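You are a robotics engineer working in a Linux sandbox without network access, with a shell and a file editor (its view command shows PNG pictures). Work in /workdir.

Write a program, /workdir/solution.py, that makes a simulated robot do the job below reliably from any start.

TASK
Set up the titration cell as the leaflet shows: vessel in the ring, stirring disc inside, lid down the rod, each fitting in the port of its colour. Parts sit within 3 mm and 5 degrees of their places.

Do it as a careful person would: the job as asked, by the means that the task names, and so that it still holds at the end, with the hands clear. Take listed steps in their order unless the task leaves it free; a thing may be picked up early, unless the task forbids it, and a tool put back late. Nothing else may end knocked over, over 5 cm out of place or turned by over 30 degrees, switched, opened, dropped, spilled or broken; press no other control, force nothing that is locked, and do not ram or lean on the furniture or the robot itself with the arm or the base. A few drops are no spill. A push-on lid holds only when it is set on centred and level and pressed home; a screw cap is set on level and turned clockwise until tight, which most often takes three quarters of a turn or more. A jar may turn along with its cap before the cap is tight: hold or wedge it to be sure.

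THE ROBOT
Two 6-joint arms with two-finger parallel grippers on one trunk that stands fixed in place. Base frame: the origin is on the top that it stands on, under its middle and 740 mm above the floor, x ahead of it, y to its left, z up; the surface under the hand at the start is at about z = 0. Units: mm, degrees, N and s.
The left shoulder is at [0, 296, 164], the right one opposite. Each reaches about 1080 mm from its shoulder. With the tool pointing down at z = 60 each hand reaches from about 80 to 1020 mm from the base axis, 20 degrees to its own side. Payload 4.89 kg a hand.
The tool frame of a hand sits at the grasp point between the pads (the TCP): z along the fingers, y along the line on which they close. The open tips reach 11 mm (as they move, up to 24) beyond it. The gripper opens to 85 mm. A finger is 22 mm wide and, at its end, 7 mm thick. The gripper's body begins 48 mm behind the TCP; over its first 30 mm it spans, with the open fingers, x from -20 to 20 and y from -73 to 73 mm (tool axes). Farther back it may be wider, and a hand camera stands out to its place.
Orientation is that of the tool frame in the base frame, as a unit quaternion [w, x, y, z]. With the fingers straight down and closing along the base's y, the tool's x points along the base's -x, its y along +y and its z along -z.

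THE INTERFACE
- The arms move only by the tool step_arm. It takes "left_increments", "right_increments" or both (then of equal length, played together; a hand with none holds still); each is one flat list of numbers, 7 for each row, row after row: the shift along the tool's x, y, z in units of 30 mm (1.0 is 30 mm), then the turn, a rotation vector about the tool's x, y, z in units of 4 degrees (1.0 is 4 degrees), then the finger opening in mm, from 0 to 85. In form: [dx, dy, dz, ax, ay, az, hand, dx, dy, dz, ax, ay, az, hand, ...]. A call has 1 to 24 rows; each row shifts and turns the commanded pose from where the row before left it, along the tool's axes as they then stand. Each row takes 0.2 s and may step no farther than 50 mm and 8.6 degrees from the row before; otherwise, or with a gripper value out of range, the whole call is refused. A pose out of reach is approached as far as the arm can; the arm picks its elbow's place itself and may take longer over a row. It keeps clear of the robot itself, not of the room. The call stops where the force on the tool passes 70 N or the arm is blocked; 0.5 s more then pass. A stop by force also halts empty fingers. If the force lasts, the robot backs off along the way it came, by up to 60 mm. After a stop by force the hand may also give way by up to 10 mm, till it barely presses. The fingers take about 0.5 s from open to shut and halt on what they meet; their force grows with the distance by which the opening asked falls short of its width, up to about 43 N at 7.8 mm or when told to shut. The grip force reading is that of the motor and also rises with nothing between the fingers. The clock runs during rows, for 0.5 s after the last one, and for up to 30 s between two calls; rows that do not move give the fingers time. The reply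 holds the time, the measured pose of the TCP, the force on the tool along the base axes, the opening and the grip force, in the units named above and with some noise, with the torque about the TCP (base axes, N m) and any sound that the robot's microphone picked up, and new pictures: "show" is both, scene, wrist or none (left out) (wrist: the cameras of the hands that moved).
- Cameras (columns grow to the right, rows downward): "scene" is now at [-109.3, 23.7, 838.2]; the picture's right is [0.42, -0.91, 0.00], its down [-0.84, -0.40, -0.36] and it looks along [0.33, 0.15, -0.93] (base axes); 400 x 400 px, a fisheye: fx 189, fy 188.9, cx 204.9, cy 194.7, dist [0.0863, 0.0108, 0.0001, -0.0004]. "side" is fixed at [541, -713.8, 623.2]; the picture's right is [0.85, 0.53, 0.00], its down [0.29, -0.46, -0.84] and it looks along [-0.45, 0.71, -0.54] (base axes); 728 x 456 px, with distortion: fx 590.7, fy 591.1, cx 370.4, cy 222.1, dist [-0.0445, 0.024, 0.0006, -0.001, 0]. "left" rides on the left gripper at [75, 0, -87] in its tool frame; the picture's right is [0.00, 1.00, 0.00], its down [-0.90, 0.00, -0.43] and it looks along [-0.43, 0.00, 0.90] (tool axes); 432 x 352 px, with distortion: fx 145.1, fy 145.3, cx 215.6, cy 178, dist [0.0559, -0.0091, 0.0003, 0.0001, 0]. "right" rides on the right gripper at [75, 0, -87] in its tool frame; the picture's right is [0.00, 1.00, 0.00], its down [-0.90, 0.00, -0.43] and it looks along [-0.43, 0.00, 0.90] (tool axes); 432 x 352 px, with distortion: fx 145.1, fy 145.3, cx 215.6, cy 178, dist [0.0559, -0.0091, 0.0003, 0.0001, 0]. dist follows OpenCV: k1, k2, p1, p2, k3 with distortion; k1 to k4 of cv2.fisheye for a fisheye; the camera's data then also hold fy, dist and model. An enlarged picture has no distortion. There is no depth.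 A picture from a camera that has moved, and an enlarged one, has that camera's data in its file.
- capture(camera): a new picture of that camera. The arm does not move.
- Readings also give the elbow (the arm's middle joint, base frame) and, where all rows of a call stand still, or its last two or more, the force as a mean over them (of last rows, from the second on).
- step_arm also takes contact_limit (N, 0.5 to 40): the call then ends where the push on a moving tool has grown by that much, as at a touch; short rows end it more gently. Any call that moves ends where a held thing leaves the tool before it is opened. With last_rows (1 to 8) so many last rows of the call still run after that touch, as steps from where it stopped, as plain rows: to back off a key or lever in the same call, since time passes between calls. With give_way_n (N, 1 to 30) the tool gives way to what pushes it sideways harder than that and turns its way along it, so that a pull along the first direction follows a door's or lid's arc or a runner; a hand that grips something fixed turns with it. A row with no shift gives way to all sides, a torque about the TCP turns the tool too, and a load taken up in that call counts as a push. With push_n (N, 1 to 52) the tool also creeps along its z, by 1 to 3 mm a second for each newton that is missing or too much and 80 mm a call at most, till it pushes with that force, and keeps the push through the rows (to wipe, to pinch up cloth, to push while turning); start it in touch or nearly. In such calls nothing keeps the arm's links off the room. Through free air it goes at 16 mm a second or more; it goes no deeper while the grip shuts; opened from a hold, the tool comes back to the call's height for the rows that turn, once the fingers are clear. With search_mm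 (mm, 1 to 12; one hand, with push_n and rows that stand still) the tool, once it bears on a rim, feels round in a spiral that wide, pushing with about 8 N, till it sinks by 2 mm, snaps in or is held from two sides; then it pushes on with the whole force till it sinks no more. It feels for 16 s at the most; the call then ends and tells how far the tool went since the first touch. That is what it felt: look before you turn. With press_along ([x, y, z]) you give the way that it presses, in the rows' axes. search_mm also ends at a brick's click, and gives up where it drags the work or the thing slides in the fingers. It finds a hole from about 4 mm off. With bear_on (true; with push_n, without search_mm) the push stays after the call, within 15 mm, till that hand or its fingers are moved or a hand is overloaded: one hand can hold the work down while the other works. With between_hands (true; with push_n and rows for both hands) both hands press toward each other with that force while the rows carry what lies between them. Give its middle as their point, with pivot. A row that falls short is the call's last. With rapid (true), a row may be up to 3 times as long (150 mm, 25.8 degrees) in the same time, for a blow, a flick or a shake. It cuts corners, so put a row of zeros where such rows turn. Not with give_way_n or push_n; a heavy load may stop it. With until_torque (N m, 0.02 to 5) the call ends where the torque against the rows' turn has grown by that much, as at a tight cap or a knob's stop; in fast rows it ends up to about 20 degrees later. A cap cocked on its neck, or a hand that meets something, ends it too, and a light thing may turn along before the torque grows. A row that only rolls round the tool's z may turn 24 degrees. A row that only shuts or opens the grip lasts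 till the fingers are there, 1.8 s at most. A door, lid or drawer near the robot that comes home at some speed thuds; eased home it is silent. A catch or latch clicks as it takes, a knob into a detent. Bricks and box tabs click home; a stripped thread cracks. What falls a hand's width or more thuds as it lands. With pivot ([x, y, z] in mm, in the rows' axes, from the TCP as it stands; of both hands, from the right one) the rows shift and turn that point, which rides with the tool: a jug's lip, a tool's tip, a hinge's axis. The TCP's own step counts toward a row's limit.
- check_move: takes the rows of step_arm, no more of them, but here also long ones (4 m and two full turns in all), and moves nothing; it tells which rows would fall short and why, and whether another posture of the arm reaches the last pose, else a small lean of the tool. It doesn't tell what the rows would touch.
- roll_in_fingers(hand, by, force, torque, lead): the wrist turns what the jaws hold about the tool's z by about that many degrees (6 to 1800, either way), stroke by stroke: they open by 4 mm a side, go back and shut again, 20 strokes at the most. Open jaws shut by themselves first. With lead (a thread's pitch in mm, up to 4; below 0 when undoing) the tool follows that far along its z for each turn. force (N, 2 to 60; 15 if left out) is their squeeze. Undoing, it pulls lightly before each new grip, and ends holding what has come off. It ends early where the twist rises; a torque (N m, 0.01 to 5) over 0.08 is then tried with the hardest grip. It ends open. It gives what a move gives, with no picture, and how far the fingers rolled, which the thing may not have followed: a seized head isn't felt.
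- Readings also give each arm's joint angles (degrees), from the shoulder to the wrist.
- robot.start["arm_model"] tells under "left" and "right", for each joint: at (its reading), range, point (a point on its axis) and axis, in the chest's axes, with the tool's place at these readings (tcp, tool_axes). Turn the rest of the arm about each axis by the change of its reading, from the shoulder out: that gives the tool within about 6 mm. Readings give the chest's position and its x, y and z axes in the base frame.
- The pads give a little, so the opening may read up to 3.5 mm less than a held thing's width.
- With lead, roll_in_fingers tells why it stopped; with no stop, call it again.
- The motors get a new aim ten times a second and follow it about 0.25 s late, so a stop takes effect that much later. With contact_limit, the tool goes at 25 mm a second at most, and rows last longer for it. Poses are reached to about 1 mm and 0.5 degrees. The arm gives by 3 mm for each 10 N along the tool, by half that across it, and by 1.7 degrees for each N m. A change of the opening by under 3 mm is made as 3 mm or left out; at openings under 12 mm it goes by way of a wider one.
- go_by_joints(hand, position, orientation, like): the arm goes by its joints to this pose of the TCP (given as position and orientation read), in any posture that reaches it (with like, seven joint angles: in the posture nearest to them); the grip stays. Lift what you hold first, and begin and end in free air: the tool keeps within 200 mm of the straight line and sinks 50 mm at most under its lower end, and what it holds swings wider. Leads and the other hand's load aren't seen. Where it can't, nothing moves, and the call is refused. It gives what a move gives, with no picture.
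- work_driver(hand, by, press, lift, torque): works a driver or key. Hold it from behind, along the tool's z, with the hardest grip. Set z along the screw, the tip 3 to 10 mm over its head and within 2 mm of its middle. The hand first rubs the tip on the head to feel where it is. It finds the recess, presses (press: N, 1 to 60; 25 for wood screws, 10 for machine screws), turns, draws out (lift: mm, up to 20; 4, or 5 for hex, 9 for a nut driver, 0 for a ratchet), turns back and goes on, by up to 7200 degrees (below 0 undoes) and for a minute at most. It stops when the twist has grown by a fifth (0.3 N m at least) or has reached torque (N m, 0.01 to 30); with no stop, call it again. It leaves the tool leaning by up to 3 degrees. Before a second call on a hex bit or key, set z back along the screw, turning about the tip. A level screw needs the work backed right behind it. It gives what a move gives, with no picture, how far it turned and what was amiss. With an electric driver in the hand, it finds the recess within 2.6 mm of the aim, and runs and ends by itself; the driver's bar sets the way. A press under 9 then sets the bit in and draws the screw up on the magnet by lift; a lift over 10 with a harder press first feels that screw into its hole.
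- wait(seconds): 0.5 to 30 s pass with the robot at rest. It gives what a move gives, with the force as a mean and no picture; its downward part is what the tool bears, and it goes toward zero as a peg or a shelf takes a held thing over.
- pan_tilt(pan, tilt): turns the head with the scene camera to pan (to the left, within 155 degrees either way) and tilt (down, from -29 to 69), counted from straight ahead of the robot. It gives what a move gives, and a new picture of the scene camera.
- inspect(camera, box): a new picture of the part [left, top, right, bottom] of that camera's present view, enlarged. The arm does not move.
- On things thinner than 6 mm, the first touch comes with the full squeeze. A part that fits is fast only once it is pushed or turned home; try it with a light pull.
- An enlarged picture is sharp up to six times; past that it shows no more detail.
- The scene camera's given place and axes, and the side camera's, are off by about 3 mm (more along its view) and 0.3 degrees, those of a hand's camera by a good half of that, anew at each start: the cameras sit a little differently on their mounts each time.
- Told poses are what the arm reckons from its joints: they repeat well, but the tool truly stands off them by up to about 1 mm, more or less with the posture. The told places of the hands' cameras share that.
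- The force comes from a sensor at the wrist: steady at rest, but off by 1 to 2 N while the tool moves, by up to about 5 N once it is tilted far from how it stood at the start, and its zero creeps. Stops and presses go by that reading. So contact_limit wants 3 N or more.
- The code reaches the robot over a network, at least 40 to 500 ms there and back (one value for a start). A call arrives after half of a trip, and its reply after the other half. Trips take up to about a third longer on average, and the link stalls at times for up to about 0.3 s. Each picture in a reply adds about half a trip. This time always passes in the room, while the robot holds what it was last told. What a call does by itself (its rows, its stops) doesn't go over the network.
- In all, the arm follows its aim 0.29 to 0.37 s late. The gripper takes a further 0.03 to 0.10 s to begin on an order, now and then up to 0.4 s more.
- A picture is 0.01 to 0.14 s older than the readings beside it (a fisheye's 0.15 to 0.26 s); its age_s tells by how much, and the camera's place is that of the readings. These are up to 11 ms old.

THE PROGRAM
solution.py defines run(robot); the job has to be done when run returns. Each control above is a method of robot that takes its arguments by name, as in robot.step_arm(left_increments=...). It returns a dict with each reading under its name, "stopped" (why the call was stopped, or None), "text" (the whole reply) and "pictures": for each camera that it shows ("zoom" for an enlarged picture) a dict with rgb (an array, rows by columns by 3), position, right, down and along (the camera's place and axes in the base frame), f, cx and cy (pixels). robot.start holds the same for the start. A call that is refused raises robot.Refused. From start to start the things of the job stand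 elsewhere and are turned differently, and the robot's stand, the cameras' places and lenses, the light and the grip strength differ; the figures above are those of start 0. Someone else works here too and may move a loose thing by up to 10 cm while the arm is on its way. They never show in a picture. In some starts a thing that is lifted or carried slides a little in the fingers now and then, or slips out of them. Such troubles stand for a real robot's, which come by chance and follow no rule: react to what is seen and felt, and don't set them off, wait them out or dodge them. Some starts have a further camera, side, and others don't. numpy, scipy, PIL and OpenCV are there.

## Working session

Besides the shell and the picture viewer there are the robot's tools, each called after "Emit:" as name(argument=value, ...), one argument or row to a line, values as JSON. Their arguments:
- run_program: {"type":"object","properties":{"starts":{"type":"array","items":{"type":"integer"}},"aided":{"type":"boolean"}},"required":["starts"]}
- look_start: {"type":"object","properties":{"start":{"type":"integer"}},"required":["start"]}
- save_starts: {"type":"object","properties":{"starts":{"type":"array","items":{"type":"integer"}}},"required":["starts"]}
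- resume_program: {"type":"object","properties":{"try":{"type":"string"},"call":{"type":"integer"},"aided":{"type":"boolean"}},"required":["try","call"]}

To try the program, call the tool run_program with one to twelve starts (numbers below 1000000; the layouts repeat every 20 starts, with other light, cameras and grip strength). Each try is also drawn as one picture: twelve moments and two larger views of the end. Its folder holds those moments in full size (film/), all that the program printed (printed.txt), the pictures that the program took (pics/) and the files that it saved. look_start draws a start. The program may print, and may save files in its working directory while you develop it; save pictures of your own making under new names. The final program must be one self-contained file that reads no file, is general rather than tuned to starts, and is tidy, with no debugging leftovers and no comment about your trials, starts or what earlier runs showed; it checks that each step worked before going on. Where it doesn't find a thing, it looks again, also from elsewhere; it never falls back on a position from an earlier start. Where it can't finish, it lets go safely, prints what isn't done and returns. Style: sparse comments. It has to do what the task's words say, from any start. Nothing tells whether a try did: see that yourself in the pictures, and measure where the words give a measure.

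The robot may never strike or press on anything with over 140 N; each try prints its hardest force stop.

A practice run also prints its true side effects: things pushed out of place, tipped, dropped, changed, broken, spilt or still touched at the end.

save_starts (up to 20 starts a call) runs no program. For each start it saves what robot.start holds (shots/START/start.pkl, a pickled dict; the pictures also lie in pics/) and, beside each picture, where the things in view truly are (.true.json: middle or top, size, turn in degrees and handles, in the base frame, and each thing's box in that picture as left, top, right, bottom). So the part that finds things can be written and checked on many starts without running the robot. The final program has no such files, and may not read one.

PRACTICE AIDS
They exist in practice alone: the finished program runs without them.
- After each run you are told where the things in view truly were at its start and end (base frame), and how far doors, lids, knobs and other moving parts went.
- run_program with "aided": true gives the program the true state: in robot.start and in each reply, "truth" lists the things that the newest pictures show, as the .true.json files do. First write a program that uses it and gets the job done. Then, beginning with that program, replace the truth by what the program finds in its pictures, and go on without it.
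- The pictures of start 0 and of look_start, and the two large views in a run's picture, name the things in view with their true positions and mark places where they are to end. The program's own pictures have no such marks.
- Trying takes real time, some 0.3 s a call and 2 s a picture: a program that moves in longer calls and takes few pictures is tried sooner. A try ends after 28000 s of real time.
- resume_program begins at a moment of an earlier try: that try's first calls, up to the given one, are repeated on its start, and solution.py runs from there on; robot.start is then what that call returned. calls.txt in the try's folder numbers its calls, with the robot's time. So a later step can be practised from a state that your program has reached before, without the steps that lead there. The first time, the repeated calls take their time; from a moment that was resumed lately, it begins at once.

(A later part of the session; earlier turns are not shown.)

```bash
cd /workdir && ls && wc -l src/* dev/* && cat build.sh && cat src/a_head.py src/b_shapes.py
```

```text
__pycache__
build.sh
dev
mont.py
pics
runs
shots
solution.py
src
start0
v
    71 src/a_head.py
   168 src/b_shapes.py
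   247 src/c_vision.py
   178 src/d_arm.py
   425 src/e_job.py
     2 dev/cal.pkl
    33 dev/data.py
    28 dev/e1.py
    29 dev/e2.py
    34 dev/e3.py
    26 dev/e4.py
    73 dev/e5.py
    26 dev/e6.py
    20 dev/e7.py
    42 dev/e8.py
   101 dev/e9.py
     5 dev/fit_disc.pkl
     9 dev/fit_lid.pkl
     8 dev/fit_vessel.pkl
    34 dev/geo1.py
    70 dev/geo2.py
    35 dev/geo3.py
    81 dev/hook.py
    53 dev/lib0.py
    61 dev/lib1.py
    15 dev/q.pkl
    37 dev/rv.py
     9 dev/s1.py
     9 dev/show.py
     7 dev/show2.py
    14 dev/t1.py
    18 dev/t2.py
    39 dev/t3.py
    22 dev/t4.py
    14 dev/t5.py
    20 dev/t6.py
    35 dev/x1.py
  2098 total
#!/bin/bash
cd /workdir
cat src/*.py > solution.py
if [ "$1" = dev ]; then cat dev/hook.py >> solution.py; fi
python -m py_compile solution.py && wc -l solution.py
"""Sets up the titration cell: vessel, stirring disc, lid and the four fittings.

Things are found by matching outlines and colours of simple models in the hand
cameras' pictures. Poses are 4 x 4 matrices in the base frame; mm and degrees.
"""
import cv2
import numpy as np
from numpy.linalg import inv, norm
from scipy.spatial.transform import Rotation

UP = np.array([0.0, 0.0, 1.0])


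class Trouble(Exception):
    """A step did not go as planned; it may be tried again."""


# ---------------------------------------------------------------- geometry

def pose(place=(0, 0, 0), turn=(0, 0, 0)):
    T = np.eye(4)
    T[:3, :3] = Rotation.from_rotvec(np.array(turn, float), degrees=True).as_matrix()
    T[:3, 3] = place
    return T


def turn_of(T):
    return Rotation.from_matrix(T[:3, :3]).as_rotvec(degrees=True)


def spin(angle):
    return pose(turn=(0, 0, angle))


def pitch(angle):
    return pose(turn=(0, angle, 0))


def rise(height):
    return pose((0, 0, height))


def apply(T, points):
    return np.asarray(points, float) @ T[:3, :3].T + T[:3, 3]


def unit(v):
    return v / np.maximum(norm(v, axis=-1, keepdims=True), 1e-9)


def angle_between(a, b):
    return np.degrees(np.arctan2(norm(np.cross(a, b)), np.dot(a, b)))


def tilt_of(T):
    return angle_between(T[:3, 2], UP)


def heading_of(T):
    return np.degrees(np.arctan2(T[1, 0] - T[0, 1], T[0, 0] + T[1, 1]))


def wrap(angle):
    return (angle + 180) % 360 - 180


def circle(radius, z, count, x=0.0, y=0.0):
    a = (np.arange(count) + 0.5) * 2 * np.pi / count
    return np.c_[x + radius * np.cos(a), y + radius * np.sin(a), np.full(count, z)]


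# ------------------------------------------------------------------ models

class Shape:
    """A thing made of upright cylinders (x, y, radius, bottom, top), in its own frame.

    rings are the circles (x, y, radius, z) that show as edges, paint lists
    (colour, points, weight), and hiders are other things' cylinders that stand in the way.
    """

    def __init__(self, walls, rings, paint, middle, hiders=()):
        self.walls, self.rings, self.paint = list(walls), list(rings), list(paint)
        self.middle, self.hiders = np.array(middle, float), list(hiders)
        loops = [circle(r, z, int(12 + 1.5 * r), x, y) for x, y, r, z in self.rings]
        self.edges = np.vstack(loops)
        self.tangents = np.vstack([unit(np.cross(UP, loop - loop.mean(0))) for loop in loops])
        self.skin = np.vstack([circle(r, z, int(8 + r), x, y) for x, y, r, z0, z1 in self.walls
                               for z in np.linspace(z0, z1, 2 + int((z1 - z0) / 6))])

    def behind(self, hiders):
        return Shape(self.walls, self.rings, self.paint, self.middle, self.hiders + list(hiders))

    def shifted(self, by):
        dx, dy, dz = by
        return Shape([(x + dx, y + dy, r, z0 + dz, z1 + dz) for x, y, r, z0, z1 in self.walls],
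                     [(x + dx, y + dy, r, z + dz) for x, y, r, z in self.rings],
                     [(colour, np.add(spots, by), weight) for colour, spots, weight in self.paint],
                     self.middle + by)

    def outline(self, eye):
        """Points and tangents of the edges that can be seen from the eye."""
        points, tangents = [self.edges], [self.tangents]
        for x, y, r, z0, z1 in self.walls:
            away = np.hypot(eye[0] - x, eye[1] - y)
            if away > 1.2 * r and z1 - z0 > 5:
                z = np.linspace(z0 + 1.5, z1 - 1.5, 2 + int((z1 - z0) / 4))
                for side in (-1, 1):
                    a = np.arctan2(eye[1] - y, eye[0] - x) + side * np.arccos(r / away)
                    points.append(np.outer(z, UP) + (x + r * np.cos(a), y + r * np.sin(a), 0))
                    tangents.append(np.tile(UP, (len(z), 1)))
        points, tangents = np.vstack(points), np.vstack(tangents)
        keep = ~self.hides(points, eye)
        return points[keep], tangents[keep]

    def hides(self, points, eye):
        hidden = np.zeros(len(points), bool)
        way = eye - points
        flat = (way[:, :2] ** 2).sum(1) + 1e-9
        for x, y, r, z0, z1 in self.walls + self.hiders:
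            a, b = ((z - points[:, 2]) / (way[:, 2] + 1e-9) for z in (z0 + 0.2, z1 - 0.2))
            first, last = np.maximum(np.minimum(a, b), 0), np.minimum(np.maximum(a, b), 1)
            start = points[:, :2] - (x, y)
            t = np.clip(-(start * way[:, :2]).sum(1) / flat, first, last)
            hidden |= (first < last) & (norm(start + t[:, None] * way[:, :2], axis=1) < r - 0.2)
        return hidden


def lathe(walls, rings, paint, middle):
    return Shape([(0, 0) + w for w in walls], [(0, 0) + r for r in rings], paint, (0, 0, middle))


def fitting(colour, walls, rings, painted):
    radius = walls[0][0]
    inner = np.vstack([circle(0.7 * radius, z, 6) for z in painted])
    outer = circle(2.2 * radius, painted[0], 12)
    return lathe(walls, rings, [(colour, inner, 1.4), (colour, outer, -1)], walls[0][2] / 2)


def finger_reach(opening):
    """How far the finger tips reach beyond the TCP."""
    return 24 - 57 * (1 - np.sqrt(1 - (opening / 114 - 0.1) ** 2))


def hand_boxes(opening):
    """Boxes (low corner, high corner) around the hand in its tool frame: pads first, camera last."""
    h, tip = opening / 2, finger_reach(opening)
    finger = [((-11, h, tip - 38), (11, h + 8, tip)),
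              ((-13.5, h + 5, tip - 42), (13.5, h + 14, tip - 18)),
              ((-14, h, tip - 56), (14, min(h + 32, 73), tip - 42)),
              ((-20, min(h, 12), -48), (20, min(h + 45, 73), tip - 56))]
    both = [box for a, b in finger for box in ((a, b), ((a[0], -b[1], a[2]), (b[0], -a[1], b[2])))]
    body = [((-20, -73, -78), (20, 73, -48)), ((-42, -62, -280), (42, 62, -78))]
    return np.array(both + body + [((38, -25, -112), (98, 25, -68))], float)


class Part:
    """A part with the way to hold it and its seat in the stand's frame.

    It is pinched across its width at a height on its axis, with the tips overlap beyond
    that point, and let go by opening slack wider. It travels entry from the mouth of
    its seat to the seat, the last drop of that on its own.
    """

    def __init__(self, name, shape, width, pinch, overlap, seat, entry, slack=8, drop=0):
        self.name, self.shape, self.seat = name, shape, pose(seat)
        self.width, self.pinch, self.overlap = width, pinch, overlap
        self.entry, self.slack, self.drop = entry, slack, drop
        self.gape = min(85, width + 14 + width // 5)
        self.bottom, self.top = shape.skin[:, 2].min(), shape.edges[:, 2].max()
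        self.socketed = shape.behind([(0, 0, 40, -70, 0)])
        self.shaded = Shape(shape.walls, shape.rings, [], shape.middle)
        ends = [wall[3:] for wall in shape.walls if abs(2 * wall[2] - width) < 2.5]
        self.waist = np.outer(np.arange(np.min(ends), np.max(ends), 0.5), UP)

    def hold(self, turn, lean):
        """The tool's pose in the part's frame."""
        return (rise(self.pinch) @ spin(turn) @ pitch(180 + lean)
                @ rise(self.overlap - finger_reach(self.width)))

    def bite(self, held):
        """The length along which the pads bear on it."""
        x, _, z = apply(held, self.waist).T
        return 0.5 * np.sum((np.abs(x) < 10.5) & (np.abs(z - finger_reach(self.width) + 18) < 18))


# The stand's frame lies on the table under the ring's middle, with y towards the rod.
ROD, ROD_TOP, STAND_TOP, RIM_TOP, LID_TOP = 66.0, 160.0, 46.0, 126.0, 138.0
RACK_TOP = 74.0
PORTS = {'red': (-12.5, -12.5), 'yellow': (12.5, -12.5),
         'blue': (-12.5, 12.5), 'green': (12.5, 12.5)}

STAND = Shape(
    walls=[(0, 0, 38, STAND_TOP, 61), (0, ROD, 5, STAND_TOP, ROD_TOP - 1.5)],
    rings=[(0, 0, 38, 61), (0, 0, 38, STAND_TOP), (0, 0, 32.7, 61),
           (0, ROD, 3.5, ROD_TOP), (0, ROD, 5, STAND_TOP)],
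    paint=[('teal', circle(35.3, 61, 16), 0.9), ('teal', circle(47, 50, 12), -0.7),
           ('light', [(x, y, STAND_TOP) for x in (-38, -22, 22, 38) for y in (58, 74)], 0.8),
           ('light', [(x, y, STAND_TOP) for x in (-38, -22, 22, 38) for y in (-68, -80)], -0.8)],
    middle=(0, 0, 61))
STAND_BASE = np.array([(x, y, z) for x in range(-50, 51, 10) for y in range(-56, 85, 10)
                       for z in (10, 22, 34, STAND_TOP) if z == STAND_TOP or abs(x) == 50
                       or y in (-56, 84)])

VESSEL = Part('vessel', lathe(
    [(30, 0.5, 80)], [(30, 80), (27, 79), (30, 0.5)],
    [('glass', np.vstack([circle(12, 70, 6), circle(26, 78, 16), circle(20, 30, 8)]), 1.4),
     ('glass', circle(44, 70, 16), -0.7)], 45),
    width=60, pinch=63, overlap=16, seat=(0, 0, STAND_TOP), entry=15, slack=22)
DISC = Part('stirring disc', lathe(
    [(11, 1, 9), (10, 0, 10)], [(10, 10), (11, 9), (11, 6), (11, 4), (11, 1), (10, 0)],
    [('light', np.vstack([circle(6, 10, 6), circle(6, 0, 6)]), 3.5),
     ('light', circle(19, 5, 12), -3.5)], 5),
    width=22, pinch=5, overlap=2.5, seat=(0, 0, 50), entry=RIM_TOP - 50, slack=3.5, drop=56)
LID = Part('lid', Shape(
    [(0, 0, 35, -12, -0.3), (0, ROD, 12, -12, 7.7), (0, 0, 26, -19, -15)],
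    [xy + (r, 0) for xy in PORTS.values() for r in (10.87, 6.4)]
    + [(0, 0, 35, -0.3), (0, ROD, 12, 7.7), (0, ROD, 5.45, 7.7)],
    [(colour, circle(8.6, 0, 8, *xy), 0.3) for colour, xy in PORTS.items()],
    (0, 0, -6)).shifted((0, -ROD, 0)),
    width=24, pinch=-2, overlap=9, seat=(0, ROD, LID_TOP), entry=34)
PLUG = Part('septum plug', fitting(
    'red', [(8, 0, 18), (5, -13, 0)], [(8, 0), (7.9, 17.8), (4, 18.2), (5, -13)], (16, 11, 6)),
    width=16, pinch=11, overlap=8, seat=PORTS['red'] + (LID_TOP,), entry=14)
TIP = Part('dosing tip', fitting(
    'yellow', [(7, 0, 29.7), (2.8, 29.7, 33.5), (4.7, -17, 0), (2, -56.5, -18)],
    [(7, 0), (7, 29.7), (2.8, 33.5), (4.7, -17), (2, -56.5)], (26, 17, 8)),
    width=14, pinch=19, overlap=9, seat=PORTS['yellow'] + (LID_TOP,), entry=58)
ELECTRODE = Part('platinum electrode', fitting(
    'blue', [(7.5, 0, 44), (4, 44, 50), (4.7, -57, 0)],
    [(7.5, 0), (7.5, 44), (3.7, 49.6), (4.7, -57)], (40, 24, 8)),
    width=15, pinch=34, overlap=10, seat=PORTS['blue'] + (LID_TOP,), entry=61)
TUBE = Part('drying tube', fitting(
    'green', [(8.5, 58, 70), (8, 0, 58), (4.7, -15, 0)],
    [(8, 0), (8, 10), (8.5, 58), (8.5, 70), (7, 72.5), (4.7, -15)], (70, 63, 5)),
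    width=17, pinch=58, overlap=12, seat=PORTS['green'] + (LID_TOP,), entry=16)
FITTINGS = [PLUG, TIP, ELECTRODE, TUBE]
PARTS = [VESSEL, DISC, LID] + FITTINGS
```

```bash
cd /workdir && cat src/c_vision.py
```

```text
# ------------------------------------------------------------------ vision

HUES = {'red': (4, 16), 'yellow': (42, 14), 'green': (128, 30), 'teal': (187, 16),
        'blue': (221, 12)}


def camera_pose(picture):
    axes = np.array([picture[k] for k in ('right', 'down', 'along')], float)
    return pose(picture['position'], turn_of(axes.T))


class View:
    """An undistorted picture, with its camera and the hand and load in front of it."""

    def __init__(self, picture, arm):
        self.told = camera_pose(picture)
        self.camera = self.told @ arm.correction
        self.f = picture['f']
        self.centre = np.array([picture['cx'], picture['cy']])
        self.rgb = cv2.GaussianBlur(picture['rgb'].astype(np.float32), (0, 0), 0.8)
        self.white, self.tool, self.opening = arm.white, arm.tool, arm.opening
        self.load = (arm.part.shaded, arm.tool @ arm.held) if arm.part else None
        self.maps = {}

    def project(self, points):
        c = apply(inv(self.camera), points)
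        return c[..., :2] / np.maximum(c[..., 2:], 1.0) * self.f + self.centre

    def inside(self, uv, margin=3):
        rows, columns = self.rgb.shape[:2]
        return ((uv > margin) & (uv < (columns - 1 - margin, rows - 1 - margin))).all(-1)

    def normals(self, points, tangents):
        t = unit(self.project(points + 0.05 * tangents) - self.project(points))
        return np.stack([t[..., 1], -t[..., 0]], -1)

    def scale(self, point):
        return self.f / max(apply(inv(self.camera), point)[2], 1.0)

    def sample(self, name, uv, blur=0):
        blur = int(round(blur))
        if (name, blur) not in self.maps:
            image = self.maps.get((name, 0))
            if image is None:
                image = self.maps[name, 0] = self.make_map(name).astype(np.float32)
            if blur:
                self.maps[name, blur] = cv2.GaussianBlur(image, (0, 0), blur)
        return cv2.remap(self.maps[name, blur], uv.astype(np.float32), None, cv2.INTER_LINEAR)

    def make_map(self, name):
        if name == 'rgb':
            return self.rgb
        if name == 'edge':
            gx, gy = (cv2.Sobel(self.rgb, -1, i, 1 - i, scale=0.125) for i in (1, 0))
            xx, yy, xy = (gx * gx).sum(2), (gy * gy).sum(2), (gx * gy).sum(2)
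            floor = 6 * np.median(xx + yy) + 3
            return np.dstack([xx - yy, 2 * xy]) / (xx + yy + floor)[..., None]
        rgb = self.rgb / self.white
        if name == 'light':
            return rgb.min(2) / np.percentile(rgb.max(2), 90)
        r, g, b = rgb.transpose(2, 0, 1)
        level = rgb.max(2) + 30
        if name == 'glass':
            return np.clip(((g - 0.45 * r - 0.55 * b) / level - 0.008) / 0.025, 0, 1)
        u, v = r - (g + b) / 2, (g - b) * 0.866
        chroma = np.hypot(u, v) / level
        hue, width = HUES[name]
        off = np.abs(wrap(np.degrees(np.arctan2(v, u)) - hue))
        return np.clip(2 * (1 - off / width) + 0.5, 0, 1) * np.clip((chroma - 0.04) / 0.11, 0, 1)

    def past_hand(self, points):
        """Which points the hand does not hide."""
        back = inv(self.tool)
        start = apply(back, self.camera[:3, 3])
        way = apply(back, points) - start
        low, high = hand_boxes(self.opening)[:-1].transpose(1, 0, 2)
        a, b = ((side - start) / (way[:, None] + 1e-9) for side in (low, high))
        enter, leave = np.minimum(a, b).max(2), np.maximum(a, b).min(2)
        return ~((enter < leave) & (leave > 0) & (enter < 0.99)).any(1)

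    def outline(self, shape, T):
        """The points and tangents of the shape's edges that this view should show."""
        points, tangents = shape.outline(apply(inv(T), self.camera[:3, 3]))
        points, tangents = apply(T, points), tangents @ T[:3, :3].T
        keep = self.past_hand(points)
        if self.load and self.load[0] is not shape:
            back = inv(self.load[1])
            keep &= ~self.load[0].hides(apply(back, points), apply(back, self.camera[:3, 3]))
        return points[keep], tangents[keep]

    def edge_support(self, uv, normals, blur):
        e = self.sample('edge', uv, blur)
        nx, ny = normals[..., 0], normals[..., 1]
        return e[..., 0] * (nx * nx - ny * ny) + e[..., 1] * 2 * nx * ny

    def nearest_edges(self, uv, normals, reach):
        """Distance along each normal to the best edge, and how far to trust it."""
        t = np.arange(-2 * reach - 1, 2 * reach + 1.1, 0.5)
        profile = self.sample('rgb', uv[:, None] + t[:, None] * normals[:, None])
        slope = norm(profile[:, 2:] - profile[:, :-2], axis=2)
        a, b, c = slope[:, :-2], slope[:, 1:-1], slope[:, 2:]
        merit = np.sqrt(b) * ((b >= a) & (b >= c)) * np.exp(-0.5 * (t[2:-2] / reach) ** 2)
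        k, i = np.arange(len(uv)), merit.argmax(1)
        a, b, c = a[k, i], b[k, i], c[k, i]
        offset = t[i + 2] + np.clip(0.25 * (a - c) / np.minimum(a - 2 * b + c, -1e-6), -0.5, 0.5)
        trust = self.edge_support((uv + offset[:, None] * normals)[None], normals, 0)[0]
        return offset, np.clip(trust, 0, 1) ** 2 * (merit[k, i] > 0) * self.inside(uv, 2 * reach + 2)


def match(shape, T, views, turns=None, shifts=None, blur=0.0):
    """How well outline and paint agree with the views, for T moved in each of the given ways."""
    if turns is None:
        turns, shifts = np.eye(3)[None], np.zeros((1, 3))
    edge, count, paint = 0.0, 1e-6, 0.0
    for view in views:
        pixels = blur * view.scale(T[:3, 3])
        points, tangents = view.outline(shape, T)
        if len(points):
            moved = points @ turns.transpose(0, 2, 1) + shifts[:, None]
            normals = view.normals(points, tangents)
            edge = edge + view.edge_support(view.project(moved), normals, pixels).sum(1)
            count += len(points)
        for colour, spots, weight in shape.paint:
            moved = apply(T, spots) @ turns.transpose(0, 2, 1) + shifts[:, None]
            paint = paint + weight * view.sample(colour, view.project(moved), pixels / 2).mean(1)
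    zero = np.zeros(len(shifts))
    return zero + edge / max(count, 0.25 * len(shape.edges) * len(views)), zero + paint / len(views)


def motions(frame, deltas):
    """Shifts and turns (rows of six) along and about the axes of a frame, as rigid motions."""
    axes, pivot = frame[:3, :3], frame[:3, 3]
    turns = Rotation.from_rotvec(deltas[:, 3:] @ axes.T, degrees=True).as_matrix()
    return turns, pivot + deltas[:, :3] @ axes.T - turns @ pivot


def moved_by(T, frame, delta):
    return frame @ pose(delta[:3], delta[3:]) @ inv(frame) @ T


def search(shape, T, views, frame, spread, count=400, rounds=7):
    """Cross-entropy search for the best match around T."""
    random = np.random.default_rng(0)
    spread = np.array(spread, float)
    total, root = np.zeros(6), np.diag(spread)
    for _ in range(rounds):
        steps = random.standard_normal((count, 6)) @ root
        steps[0] = 0
        sigma = steps.std(0)
        blur = np.clip(0.3 * sigma[:3].max(), 0.2, 2.0)
        edge, paint = match(shape, T, views, *motions(frame, steps), blur=blur)
        far = (((total + steps) / (spread + 1e-6)) ** 2).sum(1)
        best = steps[np.argsort(-(edge * (1 + blur) + 0.5 * paint - 0.002 * far))[:count // 25]]
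        step = (best.mean(0) + best[0]) / 2
        T, total = moved_by(T, frame, step), total + step
        root = np.linalg.qr(np.vstack([(best - step) / np.sqrt(len(best)), 0.3 * root]), mode='r')
    return T


def refine(shape, T, views, frame, spread, start=None, mount=None):
    """Least-squares fit of the outline to the edges; with mount, of the camera's seat too."""
    prior = np.r_[np.array(spread, float), np.zeros(6) if mount is None else mount] + 1e-4
    total = np.zeros(12)
    if start is not None:
        gone = inv(frame) @ T @ inv(start) @ frame
        total[:6] = np.r_[gone[:3, 3], turn_of(gone)]
    wide = [] if mount is None else [9, 9, 7, 7, 5, 5, 4]
    for reach in wide + [3, 3, 2, 2, 1.5, 1.5, 1.2, 1.2]:
        H, g = np.diag(prior ** -2), -total / prior ** 2
        for view in views:
            points, tangents = view.outline(shape, T)
            if not len(points):
                continue
            uv, normals = view.project(points), view.normals(points, tangents)
            offset, weight = view.nearest_edges(uv, normals, reach)
            weight = weight / (1 + (2 * offset / reach) ** 2)
            c = apply(inv(view.camera), points)
            pull = np.c_[normals, -(normals * c[:, :2]).sum(1) / c[:, 2]] * view.f / c[:, 2:]
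            along = pull @ view.camera[:3, :3].T @ frame[:3, :3]
            arm = apply(inv(frame), points)
            J = np.c_[along, np.radians(np.cross(arm, along)), -pull, -np.radians(np.cross(c, pull))]
            H += J.T @ (J * weight[:, None])
            g += J.T @ (offset * weight)
        step = np.linalg.solve(H, g)
        T, total = moved_by(T, frame, step[:6]), total + step
        if mount is not None:
            for view in views:
                view.camera = view.camera @ pose(step[6:9], step[9:])
    return T


def fit(shape, T, views, spread, frame=None):
    """The best pose near T and its grade. The spread is in the frame's axes."""
    if frame is None:
        frame = pose(apply(T, shape.middle))
    found = search(shape, T, views, frame, spread)
    found = refine(shape, found, views, frame, spread, start=T)
    return found, grade(shape, found, views)


def grade(shape, T, views):
    edge, paint = match(shape, T, views)
    return float(edge[0] * (np.clip(paint[0] / 0.7, 0, 1) if shape.paint else 1))


def candidates(shape, rests, views, allowed, keep=6):
    """The best matches anywhere on the table, for a thing in one of its resting poses."""
    steps = np.arange(-24, 24, 3.0)
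    shifts = np.array([(x, y, 0) for x in steps for y in steps])
    turns = np.tile(np.eye(3), (len(shifts), 1, 1))
    tiles = np.array([(x, y, 0) for x in range(60, 680, 48) for y in range(-640, 660, 48)], float)
    found = []
    for rest in rests:
        colour, spots, _ = shape.paint[0]
        key = apply(rest, spots[0]) + tiles[:, None] + shifts
        pixels = [view.project(key) for view in views]
        shown = np.array([view.inside(uv) for view, uv in zip(views, pixels)]).mean(2) > 0.3
        for i in np.flatnonzero(shown.sum(0) >= min(2, len(views))):
            seen = [(view, uv[i:i + 1]) for view, uv, ok in zip(views, pixels, shown[:, i]) if ok]
            if np.mean([v.sample(colour, uv, 1) for v, uv in seen], 0).max() < 0.45:
                continue
            T = pose(tiles[i]) @ rest
            edge, paint = match(shape, T, [view for view, _ in seen], turns, shifts, blur=1.5)
            value = (np.maximum(edge, 0) + 0.1) * paint * allowed(apply(T, shape.middle) + shifts)
            found.append((value.max(), pose(shifts[value.argmax()]) @ T))
    chosen = []
    for value, T in sorted(found, key=lambda f: -f[0]):
        near = sum(norm(apply(T, shape.middle) - apply(U, shape.middle)) < 25 for U in chosen)
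        if value > 0 and near < 2 and len(chosen) < keep:
            chosen.append(T)
    return chosen


def best_fit(shape, guesses, views, spread):
    return max((fit(shape, T, views, spread) for T in guesses), key=lambda found: found[1])


def showing(views, point):
    return [view for view in views if view.inside(view.project(point), 12)] or views


def best_heading(shape, T, views):
    headings = np.c_[np.zeros((180, 5)), np.arange(-180, 180, 2)]
    edge, paint = match(shape, T, views, *motions(pose(T[:3, 3]), headings), blur=0.7)
    return moved_by(T, pose(T[:3, 3]), headings[np.argmax(edge + 0.25 * paint)])
```

```bash
cd /workdir && cat src/d_arm.py
```

```text
# -------------------------------------------------------------------- arms

DOWN = pitch(180)
ROLL_LIMIT = 160
YIELD_PER_NEWTON = 0.3
FINEST = 4          # pixels to the mm; the models are not finer than that


def clearance(tool, opening, points):
    """The least distance between the hand and the points."""
    low, high = hand_boxes(opening).transpose(1, 0, 2)
    local = apply(inv(tool), points)[:, None]
    outside = np.maximum(low - local, local - high)
    return (norm(np.maximum(outside, 0), axis=2) + np.minimum(outside.max(2), 0)).min(initial=99)


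def lowest_of_hand(tool, opening):
    return tool[2, 3] + (hand_boxes(opening) * tool[2, :3]).min(1).sum(1).min()


class Arm:
    """An arm with its gripper and camera. aim is the pose commanded, tool the one measured.

    While it holds a part, held is that part's pose in the tool frame.
    """

    def __init__(self, robot, side):
        self.robot, self.side = robot, side
        self.sign = 1 if side == 'left' else -1
        self.foot = np.array(robot.start['arm_model'][side]['point'][0][:2])
        self.read(robot.start)
        self.aim, self.grip = self.tool, 85.0
        self.lens = robot.start['pictures'][side]
        self.mount = inv(self.tool) @ camera_pose(self.lens)
        self.correction, self.white = np.eye(4), np.ones(3, np.float32)
        self.part = self.held = None

    def read(self, reply):
        w, x, y, z = reply[self.side + '_orientation']
        self.tool = pose(reply[self.side + '_position'],
                         Rotation.from_quat([x, y, z, w]).as_rotvec(degrees=True))
        self.opening = reply[self.side + '_opening']
        self.force = np.array(reply[self.side + '_wrist_force'])

    def wrist_offset(self, T):
        return apply(T, (0, 0, -242))[:2] - self.foot

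    def roll_at(self, T):
        """The last joint's angle with the tool at T."""
        x, y = self.wrist_offset(T)
        bearing = np.arctan2(y, x) + self.sign * np.arcsin(min(1, 133 / np.hypot(x, y)))
        axis = np.cross(T[:3, 2], (-np.sin(bearing), np.cos(bearing), 0))
        return np.degrees(np.arctan2(-self.sign * axis @ T[:3, 1], -axis @ T[:3, 0]))

    def upright(self, place, roll):
        """Fingers down at a place, with the last joint at about this angle."""
        T = self.off_foot(pose(place) @ DOWN)
        return T @ spin(self.sign * (self.roll_at(T) - roll))

    def off_foot(self, T):
        """T, shifted away from the arm's foot if the wrist would have no room there."""
        offset = self.wrist_offset(T)
        return pose((*unit(offset) * max(0, 220 - norm(offset)), 0)) @ T

    def rows(self, start, goal, pace, turn_pace=8.3):
        """Increments along a straight line, rolling the way round that the last joint allows."""
        shift = goal[:3, 3] - start[:3, 3]
        swing = unit(np.cross(start[:3, 2], goal[:3, 2])) * angle_between(start[:3, 2], goal[:3, 2])

        def on_the_way(share, twist):
            T = pose(turn=share * swing) @ start @ spin(share * twist)
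            T[:3, 3] = start[:3, 3] + share * shift
            return T

        unrolled = on_the_way(1, 0)
        twist = heading_of(inv(unrolled) @ goal)
        roll = self.roll_at(start)
        roll += wrap(self.roll_at(unrolled) - roll) - self.sign * twist
        if abs(roll) > 180:
            twist += 360 * self.sign * np.sign(roll)
        count = 1 + int(max(norm(shift) / pace, np.hypot(twist, norm(swing)) / turn_pace))
        poses = [on_the_way(i / count, twist) for i in range(count + 1)]
        steps = [inv(a) @ b for a, b in zip(poses, poses[1:])]
        return [[*step[:3, 3] / 30, *turn_of(step) / 4, self.grip] for step in steps]

    def increments(self, rows):
        return {self.side + '_increments': [float(value) for row in rows for value in row]}

    def play(self, rows, **options):
        for first in range(0, len(rows), 24):
            reply = self.robot.step_arm(**self.increments(rows[first:first + 24]), **options)
            self.read(reply)
            if reply['stopped']:
                break
        return reply['stopped']

    def rest(self, count):
        return [[0] * 6 + [self.grip]] * count

    def reaches(self, *poses):
        path = (self.aim,) + poses
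        rows = [row for a, b in zip(path, path[1:]) for row in self.rows(a, b, 200, 60)]
        return 'every row is in reach' in self.robot.check_move(**self.increments(rows))['text']

    def go(self, goal, pace=40, touch=None):
        """Moves to the goal. With touch (N) it stops at a contact, and tells whether it did."""
        options = {'contact_limit': touch} if touch else {}
        for _ in range(2):
            stopped = self.play(self.rows(self.aim, goal, pace) + self.rest(1), **options)
            miss = inv(goal) @ self.tool
            arrived = not stopped and norm(miss[:3, 3]) < 4 and norm(turn_of(miss)) < 3
            loaded = not stopped and norm(self.force) > 6
            if loaded:
                self.aim = goal
            else:
                self.aim = goal @ pose(0.3 * miss[:3, 3], 0.3 * turn_of(miss)) if arrived else self.tool
            self.check_load()
            if arrived or (touch and (stopped or loaded)):
                return not arrived
            if stopped or loaded:
                break
        raise Trouble(f'the {self.side} arm did not get where it was going')

    def press(self, force, search=None):
        """Pushes straight down, feeling round for a hole if asked to, and eases off again."""
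        options = {'search_mm': search} if search else {}
        self.play(self.rest(5), push_n=force, press_along=(-self.tool[2, :3]).tolist(), **options)
        self.aim = self.tool
        if not search:
            self.aim = rise(-YIELD_PER_NEWTON * force) @ self.tool
            self.go(self.tool)
        self.check_load()

        self.grip = float(opening)
        self.play(self.rest(2))

    def take(self, part, held):
        self.set_grip(part.width + 5)
        self.set_grip(0)
        if abs(self.opening - part.width + 0.7) > 3:
            self.set_grip(part.gape)
            raise Trouble('the fingers did not close on it')
        self.part, self.held = part, held

    def release(self, opening):
        self.part = self.held = None
        self.set_grip(opening)

    def check_load(self):
        if self.part and self.opening < self.part.width - 5:
            self.release(self.part.gape)
            raise Trouble('it slipped out of the fingers')

    def lowest(self, T):
        """The height of the lowest point of hand and load with the tool at T."""
        low = lowest_of_hand(T, 0)
        return min(low, apply(T @ self.held, self.part.shape.skin)[:, 2].min()) if self.part else low

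    def picture(self, points):
        """An enlarged picture that shows these points."""
        lens = self.lens
        c = apply(inv(self.tool @ self.mount), points)
        rays = np.clip(c / np.maximum(c[:, 2:], 1.0), -1.5, 1.5)
        rays[:, 2] = 1
        matrix = np.array([[lens['f'], 0, lens['cx']], [0, lens['f'], lens['cy']], [0, 0, 1]])
        uv = cv2.projectPoints(rays, np.zeros(3), np.zeros(3), matrix, lens['dist'])[0][:, 0]
        size = np.array(lens['rgb'].shape[1::-1])
        margin = np.maximum(10, (lens['f'] * size / (FINEST * c[:, 2].mean()) - np.ptp(uv, axis=0)) / 2)
        low = np.clip(uv.min(0) - margin, 0, size - 40)
        high = np.clip(uv.max(0) + margin, low + 40, size)
        box = [int(value) for value in (*low, *high)]
        return self.robot.inspect(camera=self.side, box=box)['pictures']['zoom']

    def view(self, shape, T):
        return View(self.picture(apply(T, shape.skin)), self)
```

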